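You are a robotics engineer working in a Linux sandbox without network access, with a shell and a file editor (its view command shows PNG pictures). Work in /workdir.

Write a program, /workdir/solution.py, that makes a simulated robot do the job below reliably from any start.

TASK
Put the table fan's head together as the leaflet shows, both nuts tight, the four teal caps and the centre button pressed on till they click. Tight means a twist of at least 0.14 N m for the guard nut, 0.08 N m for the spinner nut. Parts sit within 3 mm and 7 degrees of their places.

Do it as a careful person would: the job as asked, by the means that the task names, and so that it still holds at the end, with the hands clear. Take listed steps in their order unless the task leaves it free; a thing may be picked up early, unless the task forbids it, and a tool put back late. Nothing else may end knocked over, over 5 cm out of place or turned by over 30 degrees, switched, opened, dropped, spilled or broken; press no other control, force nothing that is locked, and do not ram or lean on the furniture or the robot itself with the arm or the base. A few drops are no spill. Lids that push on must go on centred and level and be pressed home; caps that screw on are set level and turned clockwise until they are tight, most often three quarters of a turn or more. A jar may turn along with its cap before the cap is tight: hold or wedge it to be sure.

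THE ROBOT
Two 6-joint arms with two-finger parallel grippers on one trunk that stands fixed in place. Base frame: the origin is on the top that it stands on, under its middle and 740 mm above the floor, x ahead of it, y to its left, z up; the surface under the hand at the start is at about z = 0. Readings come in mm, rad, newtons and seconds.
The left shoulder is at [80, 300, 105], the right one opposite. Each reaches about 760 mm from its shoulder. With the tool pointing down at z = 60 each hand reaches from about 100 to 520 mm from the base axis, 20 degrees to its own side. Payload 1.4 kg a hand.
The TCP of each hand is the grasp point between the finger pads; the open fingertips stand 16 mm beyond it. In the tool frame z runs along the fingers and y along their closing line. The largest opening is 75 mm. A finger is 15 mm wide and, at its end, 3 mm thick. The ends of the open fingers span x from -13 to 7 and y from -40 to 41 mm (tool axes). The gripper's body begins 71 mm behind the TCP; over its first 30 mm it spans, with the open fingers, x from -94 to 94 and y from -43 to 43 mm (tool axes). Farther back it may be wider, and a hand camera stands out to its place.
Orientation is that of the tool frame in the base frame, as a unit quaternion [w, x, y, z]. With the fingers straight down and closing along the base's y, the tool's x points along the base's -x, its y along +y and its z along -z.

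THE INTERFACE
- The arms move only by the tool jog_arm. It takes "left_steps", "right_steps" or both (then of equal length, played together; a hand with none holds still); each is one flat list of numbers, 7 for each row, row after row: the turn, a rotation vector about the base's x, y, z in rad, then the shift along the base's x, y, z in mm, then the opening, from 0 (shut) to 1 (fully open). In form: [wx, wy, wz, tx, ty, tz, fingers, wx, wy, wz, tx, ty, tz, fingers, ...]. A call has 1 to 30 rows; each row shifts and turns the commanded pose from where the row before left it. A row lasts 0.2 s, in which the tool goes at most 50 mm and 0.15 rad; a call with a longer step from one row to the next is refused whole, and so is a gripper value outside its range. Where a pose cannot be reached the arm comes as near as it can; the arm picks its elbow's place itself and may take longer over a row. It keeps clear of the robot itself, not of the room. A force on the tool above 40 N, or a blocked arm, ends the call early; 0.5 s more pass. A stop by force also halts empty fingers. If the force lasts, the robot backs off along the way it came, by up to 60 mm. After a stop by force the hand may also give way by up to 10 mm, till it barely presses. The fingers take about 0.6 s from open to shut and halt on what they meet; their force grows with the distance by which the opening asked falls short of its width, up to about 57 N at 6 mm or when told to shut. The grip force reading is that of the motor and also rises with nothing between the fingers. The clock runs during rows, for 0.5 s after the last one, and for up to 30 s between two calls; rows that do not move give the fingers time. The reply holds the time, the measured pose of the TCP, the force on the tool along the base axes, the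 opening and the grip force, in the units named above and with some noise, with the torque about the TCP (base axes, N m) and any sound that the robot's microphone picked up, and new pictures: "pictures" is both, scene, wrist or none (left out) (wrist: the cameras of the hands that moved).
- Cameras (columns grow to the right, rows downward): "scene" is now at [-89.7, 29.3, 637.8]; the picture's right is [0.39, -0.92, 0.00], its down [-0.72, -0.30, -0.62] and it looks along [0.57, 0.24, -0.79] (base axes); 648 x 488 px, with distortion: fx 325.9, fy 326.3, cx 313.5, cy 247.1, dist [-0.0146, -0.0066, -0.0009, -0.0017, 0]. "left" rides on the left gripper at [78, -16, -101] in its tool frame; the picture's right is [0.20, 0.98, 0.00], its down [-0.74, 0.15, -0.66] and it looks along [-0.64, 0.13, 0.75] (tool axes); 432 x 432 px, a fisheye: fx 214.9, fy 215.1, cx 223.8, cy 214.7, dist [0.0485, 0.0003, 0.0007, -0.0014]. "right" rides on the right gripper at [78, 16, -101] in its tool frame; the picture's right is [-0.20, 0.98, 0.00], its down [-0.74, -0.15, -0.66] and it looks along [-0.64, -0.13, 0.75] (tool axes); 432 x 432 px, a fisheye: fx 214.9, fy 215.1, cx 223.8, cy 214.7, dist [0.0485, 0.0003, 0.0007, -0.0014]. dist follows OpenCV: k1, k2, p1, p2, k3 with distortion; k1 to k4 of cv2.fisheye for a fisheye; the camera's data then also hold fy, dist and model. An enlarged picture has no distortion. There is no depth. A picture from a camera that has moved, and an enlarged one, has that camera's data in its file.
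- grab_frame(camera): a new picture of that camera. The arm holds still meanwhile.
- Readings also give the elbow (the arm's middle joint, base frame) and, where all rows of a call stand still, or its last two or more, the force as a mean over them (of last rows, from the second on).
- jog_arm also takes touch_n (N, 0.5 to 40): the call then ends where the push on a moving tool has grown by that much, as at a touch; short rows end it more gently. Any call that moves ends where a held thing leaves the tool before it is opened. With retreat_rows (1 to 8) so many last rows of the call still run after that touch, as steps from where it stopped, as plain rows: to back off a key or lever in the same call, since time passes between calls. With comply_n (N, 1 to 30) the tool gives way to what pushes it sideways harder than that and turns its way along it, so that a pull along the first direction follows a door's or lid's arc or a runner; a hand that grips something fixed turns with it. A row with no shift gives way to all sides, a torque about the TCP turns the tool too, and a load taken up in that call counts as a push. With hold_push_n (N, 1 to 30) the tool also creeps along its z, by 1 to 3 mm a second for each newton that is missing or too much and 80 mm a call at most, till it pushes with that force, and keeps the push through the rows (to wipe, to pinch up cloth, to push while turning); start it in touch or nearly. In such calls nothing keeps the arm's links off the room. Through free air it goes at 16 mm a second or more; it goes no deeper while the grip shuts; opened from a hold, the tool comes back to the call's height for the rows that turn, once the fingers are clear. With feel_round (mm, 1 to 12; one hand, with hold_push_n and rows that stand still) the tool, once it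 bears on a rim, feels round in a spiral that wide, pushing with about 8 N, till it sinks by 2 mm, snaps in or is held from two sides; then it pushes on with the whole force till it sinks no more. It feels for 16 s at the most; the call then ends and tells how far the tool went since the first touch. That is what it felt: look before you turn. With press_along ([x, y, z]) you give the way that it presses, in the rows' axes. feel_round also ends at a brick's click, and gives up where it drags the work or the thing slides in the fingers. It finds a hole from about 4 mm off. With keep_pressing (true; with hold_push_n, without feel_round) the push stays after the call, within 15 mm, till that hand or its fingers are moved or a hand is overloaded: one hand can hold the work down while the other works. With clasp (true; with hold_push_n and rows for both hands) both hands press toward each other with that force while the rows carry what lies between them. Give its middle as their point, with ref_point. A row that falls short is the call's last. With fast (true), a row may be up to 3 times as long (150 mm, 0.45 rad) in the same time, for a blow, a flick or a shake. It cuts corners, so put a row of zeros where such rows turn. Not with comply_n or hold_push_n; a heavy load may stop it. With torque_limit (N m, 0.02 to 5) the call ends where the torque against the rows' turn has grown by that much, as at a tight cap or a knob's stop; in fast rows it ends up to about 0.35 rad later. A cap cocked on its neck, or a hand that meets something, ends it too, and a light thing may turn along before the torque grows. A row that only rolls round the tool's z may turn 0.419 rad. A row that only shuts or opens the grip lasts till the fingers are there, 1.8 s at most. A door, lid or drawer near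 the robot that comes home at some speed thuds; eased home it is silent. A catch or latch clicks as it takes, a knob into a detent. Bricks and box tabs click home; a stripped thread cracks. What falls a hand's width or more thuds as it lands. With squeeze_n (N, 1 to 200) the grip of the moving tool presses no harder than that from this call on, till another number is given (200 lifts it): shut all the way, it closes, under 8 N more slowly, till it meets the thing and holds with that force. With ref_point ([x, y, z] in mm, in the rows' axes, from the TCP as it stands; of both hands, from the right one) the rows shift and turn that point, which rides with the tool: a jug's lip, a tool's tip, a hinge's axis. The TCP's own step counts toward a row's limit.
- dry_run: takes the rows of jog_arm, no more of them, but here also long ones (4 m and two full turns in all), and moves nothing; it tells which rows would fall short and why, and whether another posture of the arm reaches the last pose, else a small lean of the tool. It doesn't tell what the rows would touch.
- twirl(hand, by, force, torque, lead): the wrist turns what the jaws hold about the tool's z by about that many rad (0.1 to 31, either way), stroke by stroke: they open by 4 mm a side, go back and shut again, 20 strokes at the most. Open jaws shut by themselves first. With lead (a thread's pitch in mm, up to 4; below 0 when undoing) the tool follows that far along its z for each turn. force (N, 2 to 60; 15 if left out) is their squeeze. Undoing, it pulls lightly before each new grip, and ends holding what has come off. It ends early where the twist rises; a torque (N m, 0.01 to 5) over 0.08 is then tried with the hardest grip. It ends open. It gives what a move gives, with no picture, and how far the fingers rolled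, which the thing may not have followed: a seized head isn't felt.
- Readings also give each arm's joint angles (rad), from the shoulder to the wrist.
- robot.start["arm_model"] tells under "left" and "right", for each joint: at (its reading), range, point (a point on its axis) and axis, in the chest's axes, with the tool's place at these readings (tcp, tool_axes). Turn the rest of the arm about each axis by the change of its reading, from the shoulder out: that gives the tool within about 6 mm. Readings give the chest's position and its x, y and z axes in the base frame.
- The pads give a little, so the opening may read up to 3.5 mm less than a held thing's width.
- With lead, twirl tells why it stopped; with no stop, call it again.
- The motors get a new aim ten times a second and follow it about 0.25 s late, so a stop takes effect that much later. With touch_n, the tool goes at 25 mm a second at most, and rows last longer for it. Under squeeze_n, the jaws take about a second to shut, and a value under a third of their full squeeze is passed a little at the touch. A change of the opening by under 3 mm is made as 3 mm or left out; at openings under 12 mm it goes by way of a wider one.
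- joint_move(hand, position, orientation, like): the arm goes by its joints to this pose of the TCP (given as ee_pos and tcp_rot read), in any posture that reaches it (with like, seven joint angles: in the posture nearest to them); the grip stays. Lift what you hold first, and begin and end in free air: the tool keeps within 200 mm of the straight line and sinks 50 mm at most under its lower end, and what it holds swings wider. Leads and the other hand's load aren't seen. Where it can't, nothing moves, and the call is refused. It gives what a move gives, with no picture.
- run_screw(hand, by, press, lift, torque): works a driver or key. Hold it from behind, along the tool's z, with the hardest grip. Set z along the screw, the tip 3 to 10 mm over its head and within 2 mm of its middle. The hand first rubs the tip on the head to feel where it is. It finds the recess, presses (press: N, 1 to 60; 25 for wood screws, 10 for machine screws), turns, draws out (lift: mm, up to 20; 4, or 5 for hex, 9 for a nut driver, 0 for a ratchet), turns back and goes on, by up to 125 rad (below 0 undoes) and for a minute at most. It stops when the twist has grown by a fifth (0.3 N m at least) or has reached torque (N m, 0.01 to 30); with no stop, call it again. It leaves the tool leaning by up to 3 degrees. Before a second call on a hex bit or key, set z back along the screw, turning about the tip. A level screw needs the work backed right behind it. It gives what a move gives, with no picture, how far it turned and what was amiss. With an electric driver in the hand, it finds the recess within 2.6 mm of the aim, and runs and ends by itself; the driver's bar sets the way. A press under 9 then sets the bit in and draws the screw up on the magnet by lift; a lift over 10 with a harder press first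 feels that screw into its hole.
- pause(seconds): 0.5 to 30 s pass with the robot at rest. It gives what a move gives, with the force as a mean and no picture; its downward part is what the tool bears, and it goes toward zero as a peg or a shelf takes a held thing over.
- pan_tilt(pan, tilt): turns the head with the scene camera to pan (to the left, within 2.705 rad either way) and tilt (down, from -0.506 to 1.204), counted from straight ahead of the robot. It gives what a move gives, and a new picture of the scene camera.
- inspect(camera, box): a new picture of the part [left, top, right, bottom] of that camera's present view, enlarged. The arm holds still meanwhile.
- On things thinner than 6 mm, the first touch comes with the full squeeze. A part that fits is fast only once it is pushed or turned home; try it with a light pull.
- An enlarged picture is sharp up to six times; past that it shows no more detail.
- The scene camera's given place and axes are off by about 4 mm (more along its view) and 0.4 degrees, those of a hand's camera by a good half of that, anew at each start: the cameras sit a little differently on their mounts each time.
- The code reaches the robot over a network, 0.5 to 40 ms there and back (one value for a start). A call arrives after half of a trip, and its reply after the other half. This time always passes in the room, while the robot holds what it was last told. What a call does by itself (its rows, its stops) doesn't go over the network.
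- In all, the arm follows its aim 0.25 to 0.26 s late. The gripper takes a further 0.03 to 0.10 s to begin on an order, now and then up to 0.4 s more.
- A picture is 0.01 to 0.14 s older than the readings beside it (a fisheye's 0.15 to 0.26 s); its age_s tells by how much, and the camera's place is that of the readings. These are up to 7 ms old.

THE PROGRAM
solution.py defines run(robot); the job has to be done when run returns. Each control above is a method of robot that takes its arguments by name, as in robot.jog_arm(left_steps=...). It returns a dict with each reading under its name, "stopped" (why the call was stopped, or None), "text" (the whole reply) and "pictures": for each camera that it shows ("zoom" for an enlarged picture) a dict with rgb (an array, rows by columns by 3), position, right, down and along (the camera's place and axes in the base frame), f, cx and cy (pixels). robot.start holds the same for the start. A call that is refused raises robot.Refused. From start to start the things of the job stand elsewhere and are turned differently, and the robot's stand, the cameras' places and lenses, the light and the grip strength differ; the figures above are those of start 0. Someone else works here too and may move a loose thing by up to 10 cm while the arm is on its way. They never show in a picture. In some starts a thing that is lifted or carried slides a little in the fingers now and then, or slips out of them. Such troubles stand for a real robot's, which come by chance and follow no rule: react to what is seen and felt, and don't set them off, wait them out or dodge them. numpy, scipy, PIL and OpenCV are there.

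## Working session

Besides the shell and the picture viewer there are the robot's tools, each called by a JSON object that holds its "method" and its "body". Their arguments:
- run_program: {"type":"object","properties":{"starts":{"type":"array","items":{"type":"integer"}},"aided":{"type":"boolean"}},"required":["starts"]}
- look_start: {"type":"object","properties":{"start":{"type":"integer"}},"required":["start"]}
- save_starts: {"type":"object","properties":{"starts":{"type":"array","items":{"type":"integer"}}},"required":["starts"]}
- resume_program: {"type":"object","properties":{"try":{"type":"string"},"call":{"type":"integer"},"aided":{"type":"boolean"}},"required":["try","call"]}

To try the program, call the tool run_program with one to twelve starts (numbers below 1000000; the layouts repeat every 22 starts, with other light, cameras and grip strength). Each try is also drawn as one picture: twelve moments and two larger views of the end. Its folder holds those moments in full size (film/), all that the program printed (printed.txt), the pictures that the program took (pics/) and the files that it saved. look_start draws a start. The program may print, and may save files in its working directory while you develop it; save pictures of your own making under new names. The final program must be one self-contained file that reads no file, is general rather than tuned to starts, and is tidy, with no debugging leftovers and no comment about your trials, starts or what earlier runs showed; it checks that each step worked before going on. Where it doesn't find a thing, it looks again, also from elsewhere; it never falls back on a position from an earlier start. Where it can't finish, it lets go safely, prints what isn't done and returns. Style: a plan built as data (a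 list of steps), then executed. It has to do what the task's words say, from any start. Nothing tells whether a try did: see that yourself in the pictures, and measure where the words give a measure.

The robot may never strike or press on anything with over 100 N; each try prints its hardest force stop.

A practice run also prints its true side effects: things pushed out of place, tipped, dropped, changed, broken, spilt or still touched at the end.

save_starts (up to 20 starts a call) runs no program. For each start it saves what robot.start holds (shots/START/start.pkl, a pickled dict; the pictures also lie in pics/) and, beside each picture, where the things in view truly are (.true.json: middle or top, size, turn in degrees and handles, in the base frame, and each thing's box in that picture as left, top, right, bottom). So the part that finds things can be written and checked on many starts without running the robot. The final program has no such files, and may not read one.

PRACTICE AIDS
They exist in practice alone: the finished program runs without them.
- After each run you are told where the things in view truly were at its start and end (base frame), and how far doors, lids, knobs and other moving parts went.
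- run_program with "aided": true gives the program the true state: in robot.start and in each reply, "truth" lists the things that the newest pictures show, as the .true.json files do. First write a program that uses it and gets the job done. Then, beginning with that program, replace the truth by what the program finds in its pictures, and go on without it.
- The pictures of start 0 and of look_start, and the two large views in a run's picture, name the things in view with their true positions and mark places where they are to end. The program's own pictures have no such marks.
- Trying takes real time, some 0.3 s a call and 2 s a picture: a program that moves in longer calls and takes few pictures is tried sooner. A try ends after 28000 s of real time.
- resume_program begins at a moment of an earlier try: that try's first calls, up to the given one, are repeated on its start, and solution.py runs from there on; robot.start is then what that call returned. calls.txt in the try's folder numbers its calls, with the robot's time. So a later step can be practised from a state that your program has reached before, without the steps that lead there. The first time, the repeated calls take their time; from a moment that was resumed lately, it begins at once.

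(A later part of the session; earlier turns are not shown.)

{"method": "run_program", "body": {"starts": [273,274,275,276,277,278,279,280,281,282], "aided": false}}

```text
start 273: the program ran to its end; ended at 1273 s after 851 calls; force stops 0; side effects: none; picture: runs/080_start273/film.png
truly, at the start (base frame, mm): rear guard middle [775.0, 83.0, 35.0], turned -180.0 degrees; shaft spacer middle [535.0, 260.0, 24.0], turned -180.0 degrees; fan propeller middle [698.0, 261.0, 21.0], turned -177.0 degrees; front guard middle [195.0, 96.0, 32.0], turned -180.0 degrees; guard nut middle [490.0, 205.0, 17.0], turned -180.0 degrees; spinner nut middle [572.0, 271.0, 20.0], turned 82.0 degrees; guard cap middle [332.0, 105.0, 18.0], turned 138.0 degrees; guard cap middle [422.0, 265.0, 18.0], turned -180.0 degrees; guard cap middle [389.0, 126.0, 18.0], turned 109.0 degrees; guard cap middle [425.0, 214.0, 18.0], turned -121.0 degrees; centre button middle [228.0, 294.0, 18.0], turned -113.0 degrees; fan head leaflet middle [484.0, -181.0, 133.0], turned 175.0 degrees; fan job board middle [510.0, 145.0, 21.0], turned -180.0 degrees; fan housing middle [510.0, 100.0, 69.0], turned -180.0 degrees; stabiliser chassis middle [510.0, -75.0, -148.0], turned -180.0 degrees; stabiliser job board middle [510.0, -63.0, -173.0], turned 180.0 degrees
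truly, at the end (base frame, mm): rear guard middle [510.0, 100.0, 97.0], turned -178.0 degrees; fan propeller middle [510.0, 105.0, 108.0], turned 153.0 degrees; front guard middle [511.0, 101.0, 128.0], turned -178.0 degrees; guard nut middle [510.0, 100.0, 82.0], turned 91.0 degrees; spinner nut middle [510.0, 100.0, 127.0], turned 168.0 degrees; guard cap middle [576.0, 38.0, 117.0], turned -173.0 degrees; guard cap middle [572.0, 166.0, 117.0], turned 180.0 degrees; guard cap middle [444.0, 163.0, 117.0], turned 80.0 degrees; guard cap middle [448.0, 34.0, 117.0], turned -154.0 degrees; centre button middle [511.0, 101.0, 150.0], turned -76.0 degrees; fan head leaflet middle [484.0, -181.0, 133.0], turned 175.0 degrees; fan job board middle [510.0, 145.0, 21.0], turned 180.0 degrees; fan housing middle [510.0, 100.0, 69.0], turned -180.0 degrees; stabiliser chassis middle [510.0, -75.0, -148.0], turned -180.0 degrees; stabiliser job board middle [510.0, -63.0, -173.0], turned 180.0 degrees
start the spinner nut: the arm was stopped: stopped in row 12 (left hand): the held thing left the tool
The fan's head is put together.

start 274: the program ran to its end; ended at 1214 s after 812 calls; force stops 0; side effects: none; picture: runs/080_start274/film.png
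truly, at the start (base frame, mm): rear guard middle [775.0, 83.0, 35.0], turned -180.0 degrees; shaft spacer middle [535.0, 260.0, 24.0], turned -180.0 degrees; fan propeller middle [642.0, 231.0, 21.0], turned 180.0 degrees; front guard middle [260.0, 83.0, 32.0], turned 180.0 degrees; guard nut middle [452.0, 202.0, 17.0], turned 73.0 degrees; spinner nut middle [411.0, 139.0, 20.0], turned -56.0 degrees; guard cap middle [315.0, 271.0, 18.0], turned -15.0 degrees; guard cap middle [462.0, 271.0, 18.0], turned -35.0 degrees; guard cap middle [351.0, 269.0, 18.0], turned -169.0 degrees; guard cap middle [324.0, 197.0, 18.0], turned 125.0 degrees; fan head leaflet middle [509.0, -158.0, 133.0], turned 176.0 degrees; fan job board middle [510.0, 145.0, 21.0], turned 180.0 degrees; fan housing middle [510.0, 100.0, 69.0], turned 180.0 degrees; stabiliser chassis middle [510.0, -75.0, -148.0], turned -180.0 degrees; stabiliser job board middle [510.0, -63.0, -173.0], turned 180.0 degrees; transformer core middle [510.0, -78.0, -241.0], turned 180.0 degrees
truly, at the end (base frame, mm): rear guard middle [510.0, 100.0, 97.0], turned -178.0 degrees; fan propeller middle [508.0, 105.0, 108.0], turned 165.0 degrees; front guard middle [510.0, 100.0, 128.0], turned -178.0 degrees; guard nut middle [510.0, 100.0, 82.0], turned -10.0 degrees; spinner nut middle [510.0, 100.0, 127.0], turned -10.0 degrees; guard cap middle [576.0, 38.0, 117.0], turned 8.0 degrees; guard cap middle [444.0, 162.0, 117.0], turned -73.0 degrees; guard cap middle [572.0, 166.0, 117.0], turned 175.0 degrees; guard cap middle [448.0, 34.0, 117.0], turned 95.0 degrees; centre button middle [510.0, 100.0, 150.0], turned 8.0 degrees; fan head leaflet middle [509.0, -158.0, 133.0], turned 176.0 degrees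; fan job board middle [510.0, 145.0, 21.0], turned 180.0 degrees; fan housing middle [510.0, 100.0, 69.0], turned 180.0 degrees; stabiliser chassis middle [510.0, -75.0, -148.0], turned -180.0 degrees; stabiliser job board middle [510.0, -63.0, -173.0], turned 180.0 degrees; transformer core middle [510.0, -78.0, -241.0], turned 180.0 degrees
The fan's head is put together.

start 275: the program ran to its end; ended at 1254 s after 837 calls; force stops 0; side effects: none; picture: runs/080_start275/film.png
truly, at the start (base frame, mm): rear guard middle [775.0, 83.0, 35.0], turned 180.0 degrees; shaft spacer middle [535.0, 260.0, 24.0], turned -180.0 degrees; fan propeller middle [648.0, 269.0, 21.0], turned -46.0 degrees; front guard middle [192.0, 114.0, 32.0], turned -98.0 degrees; guard nut middle [490.0, 205.0, 17.0], turned 180.0 degrees; spinner nut middle [395.0, 148.0, 20.0], turned 75.0 degrees; guard cap middle [349.0, 181.0, 18.0], turned -100.0 degrees; guard cap middle [377.0, 246.0, 18.0], turned 19.0 degrees; guard cap middle [411.0, 98.0, 18.0], turned -95.0 degrees; guard cap middle [303.0, 246.0, 18.0], turned -177.0 degrees; centre button middle [246.0, 303.0, 18.0], turned -172.0 degrees; fan head leaflet middle [474.0, -178.0, 133.0], turned 176.0 degrees; fan job board middle [510.0, 145.0, 21.0], turned -180.0 degrees; fan housing middle [510.0, 100.0, 69.0], turned -180.0 degrees
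truly, at the end (base frame, mm): rear guard middle [510.0, 100.0, 97.0], turned -178.0 degrees; fan propeller middle [507.0, 95.0, 108.0], turned -68.0 degrees; front guard middle [510.0, 99.0, 128.0], turned -88.0 degrees; guard nut middle [510.0, 99.0, 82.0], turned 94.0 degrees; spinner nut middle [510.0, 99.0, 127.0], turned 107.0 degrees; guard cap middle [448.0, 33.0, 117.0], turned -163.0 degrees; guard cap middle [576.0, 37.0, 117.0], turned 46.0 degrees; guard cap middle [573.0, 166.0, 117.0], turned -96.0 degrees; guard cap middle [444.0, 162.0, 117.0], turned -131.0 degrees; centre button middle [510.0, 99.0, 150.0], turned -151.0 degrees; fan head leaflet middle [474.0, -178.0, 133.0], turned 176.0 degrees; fan job board middle [510.0, 145.0, 21.0], turned 180.0 degrees; fan housing middle [510.0, 99.0, 69.0], turned -180.0 degrees
press cap 4 on: the arm was stopped: stopped in row 11 (left hand): the held thing left the tool
The fan's head is put together.

start 276: the program ran to its end; ended at 1371 s after 920 calls; force stops 0; side effects: none; picture: runs/080_start276/film.png
truly, at the start (base frame, mm): rear guard middle [775.0, 83.0, 35.0], turned 180.0 degrees; shaft spacer middle [535.0, 260.0, 24.0], turned -180.0 degrees; fan propeller middle [645.0, 258.0, 21.0], turned 86.0 degrees; front guard middle [162.0, 99.0, 32.0], turned -176.0 degrees; guard nut middle [503.0, 183.0, 17.0], turned 16.0 degrees; spinner nut middle [321.0, 97.0, 20.0], turned 57.0 degrees; guard cap middle [371.0, 211.0, 18.0], turned 66.0 degrees; guard cap middle [345.0, 150.0, 18.0], turned -128.0 degrees; guard cap middle [405.0, 101.0, 18.0], turned -74.0 degrees; guard cap middle [380.0, 138.0, 18.0], turned 158.0 degrees; centre button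 middle [263.0, 300.0, 18.0], turned -84.0 degrees; fan job board middle [510.0, 145.0, 21.0], turned 180.0 degrees; fan head leaflet middle [487.0, -181.0, 133.0], turned 173.0 degrees; fan housing middle [510.0, 100.0, 69.0], turned -180.0 degrees
truly, at the end (base frame, mm): rear guard middle [510.0, 100.0, 97.0], turned -178.0 degrees; shaft spacer middle [511.0, 100.0, 93.0], turned 163.0 degrees; fan propeller middle [516.0, 102.0, 108.0], turned 68.0 degrees; front guard middle [511.0, 101.0, 128.0], turned -88.0 degrees; guard nut middle [510.0, 100.0, 82.0], turned -10.0 degrees; spinner nut middle [510.0, 100.0, 127.0], turned 118.0 degrees; guard cap middle [444.0, 162.0, 117.0], turned 32.0 degrees; guard cap middle [577.0, 38.0, 117.0], turned -93.0 degrees; guard cap middle [448.0, 34.0, 117.0], turned -120.0 degrees; guard cap middle [572.0, 166.0, 117.0], turned 166.0 degrees; centre button middle [511.0, 101.0, 150.0], turned -139.0 degrees; fan head leaflet middle [487.0, -181.0, 133.0], turned 173.0 degrees; fan job board middle [510.0, 145.0, 21.0], turned 180.0 degrees; fan housing middle [510.0, 100.0, 69.0], turned -180.0 degrees
put the front guard on: the arm was stopped: stopped in row 4 (left hand): the held thing left the tool
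The fan's head is put together.

start 277: the program ran to its end; ended at 1339 s after 908 calls; force stops 0; side effects: none; picture: runs/080_start277/film.png
truly, at the start (base frame, mm): rear guard middle [775.0, 83.0, 35.0], turned -180.0 degrees; shaft spacer middle [535.0, 260.0, 24.0], turned -180.0 degrees; fan propeller middle [690.0, 264.0, 21.0], turned 69.0 degrees; front guard middle [206.0, 107.0, 32.0], turned 10.0 degrees; guard nut middle [490.0, 205.0, 17.0], turned -180.0 degrees; spinner nut middle [412.0, 105.0, 20.0], turned 128.0 degrees; guard cap middle [346.0, 128.0, 18.0], turned 123.0 degrees; guard cap middle [356.0, 231.0, 18.0], turned -31.0 degrees; guard cap middle [416.0, 161.0, 18.0], turned 77.0 degrees; guard cap middle [424.0, 265.0, 18.0], turned 7.0 degrees; centre button middle [206.0, 321.0, 13.0], turned 158.0 degrees; fan job board middle [510.0, 145.0, 21.0], turned -180.0 degrees; fan housing middle [510.0, 100.0, 69.0], turned -180.0 degrees; fan head leaflet middle [584.0, -146.0, 133.0], turned -179.0 degrees
truly, at the end (base frame, mm): rear guard middle [510.0, 100.0, 97.0], turned -178.0 degrees; fan propeller middle [516.0, 100.0, 108.0], turned 50.0 degrees; front guard middle [510.0, 100.0, 128.0], turned 2.0 degrees; guard nut middle [510.0, 100.0, 82.0], turned 91.0 degrees; spinner nut middle [510.0, 100.0, 127.0], turned 172.0 degrees; guard cap middle [448.0, 33.0, 117.0], turned 73.0 degrees; guard cap middle [572.0, 167.0, 117.0], turned 37.0 degrees; guard cap middle [444.0, 162.0, 117.0], turned 32.0 degrees; guard cap middle [577.0, 38.0, 117.0], turned 26.0 degrees; centre button middle [510.0, 100.0, 150.0], turned 35.0 degrees; fan head leaflet middle [584.0, -146.0, 133.0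], turned -179.0 degrees; fan job board middle [510.0, 145.0, 21.0], turned 180.0 degrees; fan housing middle [510.0, 100.0, 69.0], turned -180.0 degrees
press cap 2 on: the arm was stopped: stopped in row 11 (left hand): the held thing left the tool
The fan's head is put together.

start 278: the program ran to its end; ended at 1218 s after 823 calls; force stops 0; side effects: none; picture: runs/080_start278/film.png
truly, at the start (base frame, mm): rear guard middle [775.0, 83.0, 35.0], turned 180.0 degrees; shaft spacer middle [535.0, 260.0, 24.0], turned -180.0 degrees; fan propeller middle [642.0, 231.0, 21.0], turned 180.0 degrees; front guard middle [289.0, 111.0, 32.0], turned -168.0 degrees; guard nut middle [519.0, 205.0, 17.0], turned -178.0 degrees; spinner nut middle [423.0, 133.0, 20.0], turned 27.0 degrees; guard cap middle [385.0, 253.0, 18.0], turned -20.0 degrees; guard cap middle [435.0, 175.0, 18.0], turned -64.0 degrees; guard cap middle [305.0, 237.0, 18.0], turned 3.0 degrees; guard cap middle [434.0, 224.0, 18.0], turned 157.0 degrees; centre button middle [161.0, 91.0, 18.0], turned -2.0 degrees; fan job board middle [510.0, 145.0, 21.0], turned 180.0 degrees; fan housing middle [510.0, 100.0, 69.0], turned 180.0 degrees; fan head leaflet middle [583.0, -147.0, 133.0], turned -177.0 degrees
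truly, at the end (base frame, mm): rear guard middle [510.0, 100.0, 97.0], turned -178.0 degrees; fan propeller middle [508.0, 105.0, 108.0], turned 165.0 degrees; front guard middle [510.0, 100.0, 128.0], turned -178.0 degrees; guard nut middle [510.0, 100.0, 82.0], turned 88.0 degrees; spinner nut middle [510.0, 100.0, 127.0], turned 120.0 degrees; guard cap middle [577.0, 38.0, 117.0], turned 2.0 degrees; guard cap middle [572.0, 167.0, 117.0], turned -13.0 degrees; guard cap middle [448.0, 33.0, 117.0], turned -64.0 degrees; guard cap middle [443.0, 162.0, 117.0], turned 124.0 degrees; centre button middle [510.0, 100.0, 150.0], turned 21.0 degrees; fan head leaflet middle [583.0, -147.0, 133.0], turned -177.0 degrees; fan job board middle [510.0, 145.0, 21.0], turned 180.0 degrees; fan housing middle [510.0, 100.0, 69.0], turned -180.0 degrees
The fan's head is put together.

start 279: the program ran to its end; ended at 1211 s after 822 calls; force stops 0; side effects: none; picture: runs/080_start279/film.png
truly, at the start (base frame, mm): rear guard middle [775.0, 83.0, 35.0], turned 180.0 degrees; shaft spacer middle [535.0, 260.0, 24.0], turned -180.0 degrees; fan propeller middle [663.0, 278.0, 21.0], turned 108.0 degrees; front guard middle [205.0, 77.0, 32.0], turned -176.0 degrees; guard nut middle [490.0, 205.0, 17.0], turned 180.0 degrees; spinner nut middle [376.0, 202.0, 20.0], turned -164.0 degrees; guard cap middle [334.0, 205.0, 18.0], turned -54.0 degrees; guard cap middle [302.0, 197.0, 18.0], turned -75.0 degrees; guard cap middle [322.0, 261.0, 18.0], turned 15.0 degrees; guard cap middle [427.0, 270.0, 18.0], turned -34.0 degrees; fan head leaflet middle [505.0, -176.0, 133.0], turned -179.0 degrees; fan job board middle [510.0, 145.0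, 21.0], turned -180.0 degrees; fan housing middle [510.0, 100.0, 69.0], turned -180.0 degrees; stabiliser job board middle [510.0, -63.0, -173.0], turned 180.0 degrees
truly, at the end (base frame, mm): rear guard middle [510.0, 100.0, 97.0], turned -178.0 degrees; shaft spacer middle [510.0, 100.0, 93.0], turned 163.0 degrees; fan propeller middle [515.0, 103.0, 108.0], turned 88.0 degrees; front guard middle [510.0, 100.0, 128.0], turned -178.0 degrees; guard nut middle [510.0, 100.0, 82.0], turned 94.0 degrees; spinner nut middle [510.0, 100.0, 127.0], turned -124.0 degrees; guard cap middle [448.0, 33.0, 117.0], turned -178.0 degrees; guard cap middle [444.0, 162.0, 117.0], turned -94.0 degrees; guard cap middle [573.0, 166.0, 117.0], turned 6.0 degrees; guard cap middle [577.0, 38.0, 117.0], turned -16.0 degrees; centre button middle [510.0, 100.0, 150.0], turned 58.0 degrees; fan head leaflet middle [505.0, -176.0, 133.0], turned -179.0 degrees; fan job board middle [510.0, 145.0, 21.0], turned 180.0 degrees; fan housing middle [510.0, 100.0, 69.0], turned 180.0 degrees; stabiliser job board middle [510.0, -63.0, -173.0], turned 180.0 degrees
put the front guard on: the arm was stopped: stopped in row 12 (left hand): the held thing left the tool
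The fan's head is put together.

start 280: the program ran to its end; ended at 1213 s after 798 calls; force stops 0; side effects: none; picture: runs/080_start280/film.png
truly, at the start (base frame, mm): rear guard middle [775.0, 83.0, 35.0], turned -180.0 degrees; shaft spacer middle [535.0, 260.0, 24.0], turned -180.0 degrees; fan propeller middle [642.0, 231.0, 21.0], turned 180.0 degrees; front guard middle [260.0, 83.0, 32.0], turned -180.0 degrees; guard nut middle [490.0, 205.0, 17.0], turned -180.0 degrees; spinner nut middle [428.0, 155.0, 20.0], turned -10.0 degrees; guard cap middle [404.0, 245.0, 18.0], turned 62.0 degrees; guard cap middle [306.0, 254.0, 18.0], turned -122.0 degrees; guard cap middle [472.0, 267.0, 18.0], turned 171.0 degrees; guard cap middle [323.0, 205.0, 18.0], turned -139.0 degrees; centre button middle [251.0, 212.0, 18.0], turned -177.0 degrees; fan job board middle [510.0, 145.0, 21.0], turned 180.0 degrees; fan head leaflet middle [585.0, -163.0, 133.0], turned -177.0 degrees; fan housing middle [510.0, 100.0, 69.0], turned 180.0 degrees
truly, at the end (base frame, mm): rear guard middle [510.0, 100.0, 97.0], turned 179.0 degrees; fan propeller middle [508.0, 105.0, 108.0], turned 166.0 degrees; front guard middle [510.0, 100.0, 128.0], turned 180.0 degrees; guard nut middle [510.0, 100.0, 82.0], turned 85.0 degrees; spinner nut middle [510.0, 100.0, 127.0], turned 34.0 degrees; guard cap middle [446.0, 165.0, 117.0], turned 29.0 degrees; guard cap middle [445.0, 36.0, 117.0], turned 166.0 degrees; guard cap middle [575.0, 163.0, 117.0], turned 147.0 degrees; guard cap middle [574.0, 35.0, 117.0], turned -108.0 degrees; centre button middle [510.0, 100.0, 150.0], turned 152.0 degrees; fan head leaflet middle [585.0, -163.0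, 133.0], turned -177.0 degrees; fan job board middle [510.0, 145.0, 21.0], turned 180.0 degrees; fan housing middle [510.0, 100.0, 69.0], turned 180.0 degrees
The fan's head is put together.

start 281: the program ran to its end; ended at 1303 s after 876 calls; force stops 0; side effects: none; picture: runs/080_start281/film.png
truly, at the start (base frame, mm): rear guard middle [775.0, 83.0, 35.0], turned -180.0 degrees; shaft spacer middle [535.0, 260.0, 24.0], turned -180.0 degrees; fan propeller middle [642.0, 231.0, 21.0], turned 180.0 degrees; front guard middle [260.0, 83.0, 32.0], turned 180.0 degrees; guard nut middle [537.0, 187.0, 17.0], turned 147.0 degrees; spinner nut middle [398.0, 246.0, 20.0], turned -119.0 degrees; guard cap middle [365.0, 123.0, 18.0], turned -166.0 degrees; guard cap middle [409.0, 169.0, 18.0], turned -158.0 degrees; guard cap middle [346.0, 192.0, 18.0], turned -31.0 degrees; guard cap middle [309.0, 239.0, 18.0], turned 151.0 degrees; fan head leaflet middle [529.0, -183.0, 133.0], turned 178.0 degrees; fan job board middle [510.0, 145.0, 21.0], turned 180.0 degrees; fan housing middle [510.0, 100.0, 69.0], turned 180.0 degrees; spares box left side middle [514.0, 58.0, -101.0], turned to -0.0 degrees (shut 90.0, open 0.0); stabiliser chassis middle [510.0, -75.0, -148.0], turned -180.0 degrees; spares board middle [205.0, -53.0, -96.0], turned -180.0 degrees
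truly, at the end (base frame, mm): rear guard middle [510.0, 100.0, 97.0], turned 179.0 degrees; fan propeller middle [508.0, 105.0, 108.0], turned 165.0 degrees; front guard middle [510.0, 100.0, 128.0], turned 179.0 degrees; guard nut middle [510.0, 100.0, 82.0], turned 52.0 degrees; spinner nut middle [510.0, 100.0, 127.0], turned -88.0 degrees; guard cap middle [575.0, 163.0, 117.0], turned -160.0 degrees; guard cap middle [573.0, 34.0, 117.0], turned -124.0 degrees; guard cap middle [446.0, 165.0, 117.0], turned -62.0 degrees; guard cap middle [444.0, 36.0, 117.0], turned 150.0 degrees; centre button middle [510.0, 100.0, 150.0], turned -157.0 degrees; fan head leaflet middle [529.0, -183.0, 133.0], turned 178.0 degrees; fan job board middle [510.0, 145.0, 21.0], turned 180.0 degrees; fan housing middle [510.0, 100.0, 69.0], turned 180.0 degrees; stabiliser chassis middle [510.0, -75.0, -148.0], turned -180.0 degrees; spares board middle [205.0, -53.0, -96.0], turned -180.0 degrees; stabiliser job board middle [510.0, -63.0, -173.0], turned 180.0 degrees
truly, parts that move: spares box left side turns from 90 (shut) to 0 (open) degrees: -0 at the start, -0 to -0 on the way, -0 at the end
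put the rear guard on: the arm was stopped: stopped in row 4 (left hand): the held thing left the tool
The fan's head is put together.

start 282: the program ran to its end; ended at 1195 s after 784 calls; force stops 0; side effects: none; picture: runs/080_start282/film.png
truly, at the start (base frame, mm): rear guard middle [676.0, 76.0, 35.0], turned -177.0 degrees; shaft spacer middle [535.0, 260.0, 24.0], turned -180.0 degrees; fan propeller middle [693.0, 269.0, 21.0], turned -89.0 degrees; front guard middle [181.0, 108.0, 32.0], turned 170.0 degrees; guard nut middle [490.0, 205.0, 17.0], turned 180.0 degrees; spinner nut middle [367.0, 167.0, 20.0], turned 132.0 degrees; guard cap middle [366.0, 267.0, 18.0], turned 90.0 degrees; guard cap middle [381.0, 214.0, 18.0], turned 148.0 degrees; guard cap middle [327.0, 218.0, 18.0], turned 170.0 degrees; guard cap middle [369.0, 99.0, 18.0], turned -123.0 degrees; centre button middle [234.0, 277.0, 18.0], turned 89.0 degrees; fan head leaflet middle [515.0, -165.0, 133.0], turned 176.0 degrees; fan job board middle [510.0, 145.0, 21.0], turned -180.0 degrees; fan housing middle [510.0, 100.0, 69.0], turned -180.0 degrees
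truly, at the end (base frame, mm): rear guard middle [510.0, 100.0, 97.0], turned -180.0 degrees; fan propeller middle [505.0, 99.0, 108.0], turned -109.0 degrees; front guard middle [509.0, 100.0, 128.0], turned -180.0 degrees; guard nut middle [510.0, 100.0, 82.0], turned 101.0 degrees; spinner nut middle [510.0, 100.0, 127.0], turned 179.0 degrees; guard cap middle [445.0, 35.0, 117.0], turned 12.0 degrees; guard cap middle [574.0, 35.0, 117.0], turned 175.0 degrees; guard cap middle [574.0, 164.0, 117.0], turned 163.0 degrees; guard cap middle [445.0, 164.0, 117.0], turned -147.0 degrees; centre button middle [509.0, 100.0, 150.0], turned 28.0 degrees; fan head leaflet middle [515.0, -165.0, 133.0], turned 176.0 degrees; fan job board middle [510.0, 145.0, 21.0], turned 180.0 degrees; fan housing middle [510.0, 100.0, 69.0], turned -180.0 degrees
clear the way for the guards: the arm was stopped: stopped in row 7 (left hand): the held thing left the tool
The fan's head is put together.
```

View /workdir/runs/080_start279/film.png

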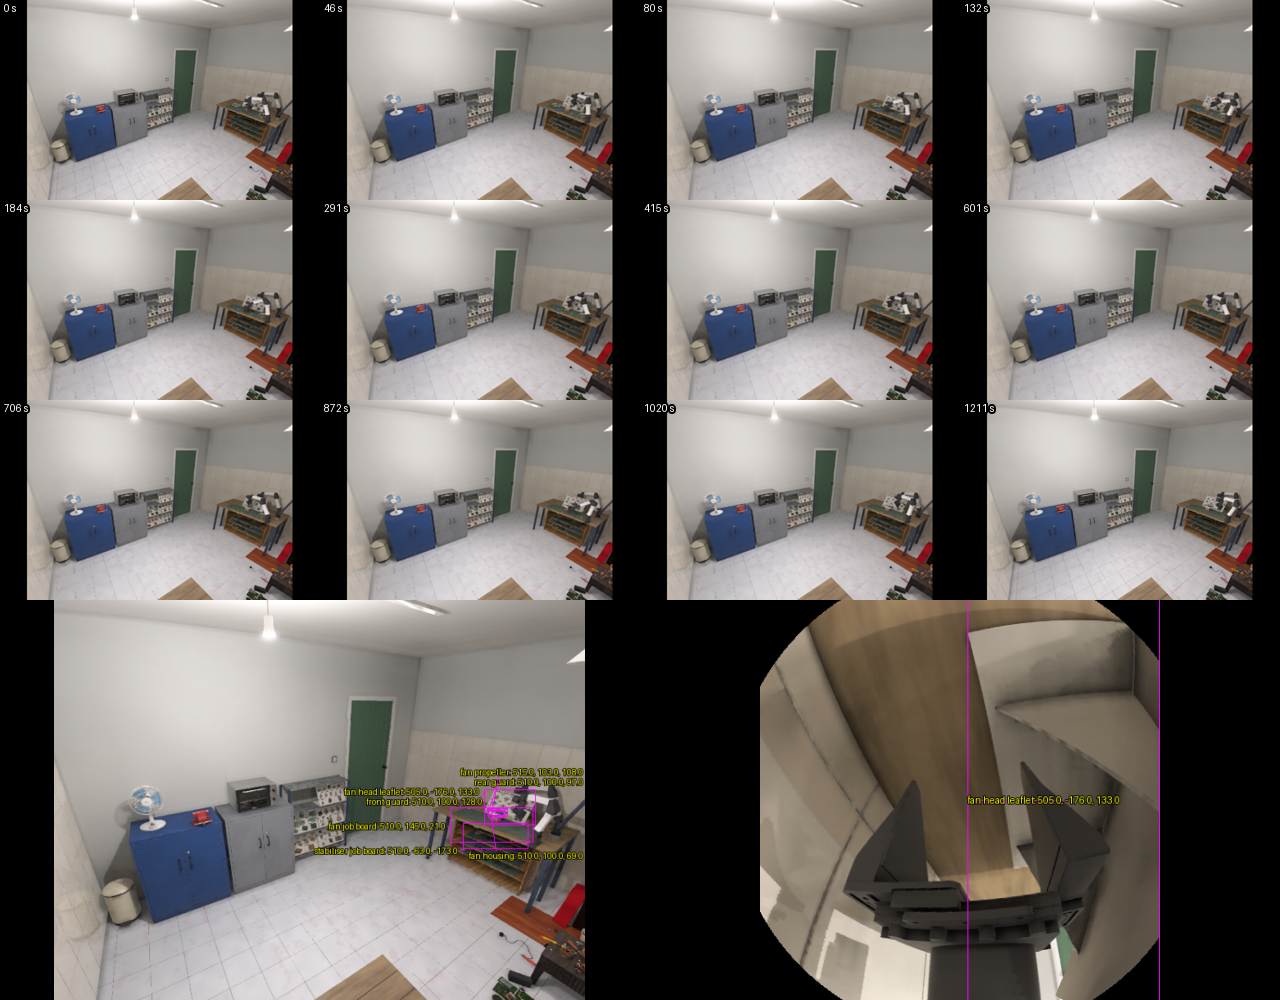

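```bash
cd /workdir; cmp solution.py runs/080_start282/solution.py && echo "solution.py = the tested one"; grep -nE "open\(|pickle|truth|start [0-9]|print\(" solution.py; sed -n 1,22p solution.py
```

```text
solution.py = the tested one
2291:                print(f"{name}: {trouble}")
2302:    print("Not done: " + "; ".join(undone) if undone else "The fan's head is put together.")
"""Puts the head of a table fan together with the left arm and its hand camera.

Every part has a small mesh, which is fitted to the edges in the pictures. The housing, seen from several postures, first
shows how the arm's readings err. Each part is then taken, lined up over its seat by sight, let down, and checked.
The plan is at the end of the file: preparation() and assembly() list the steps, and execute() does them.

Lengths are in mm and angles in rad; a pose is a 4 x 4 matrix.
"""
import contextlib
import itertools
import math

import cv2
import numpy as np
from scipy.spatial.transform import Rotation

DEG = math.pi / 180
UP = np.array([0.0, 0.0, 1.0])


# ---------------------------------------------------------------- geometry
```

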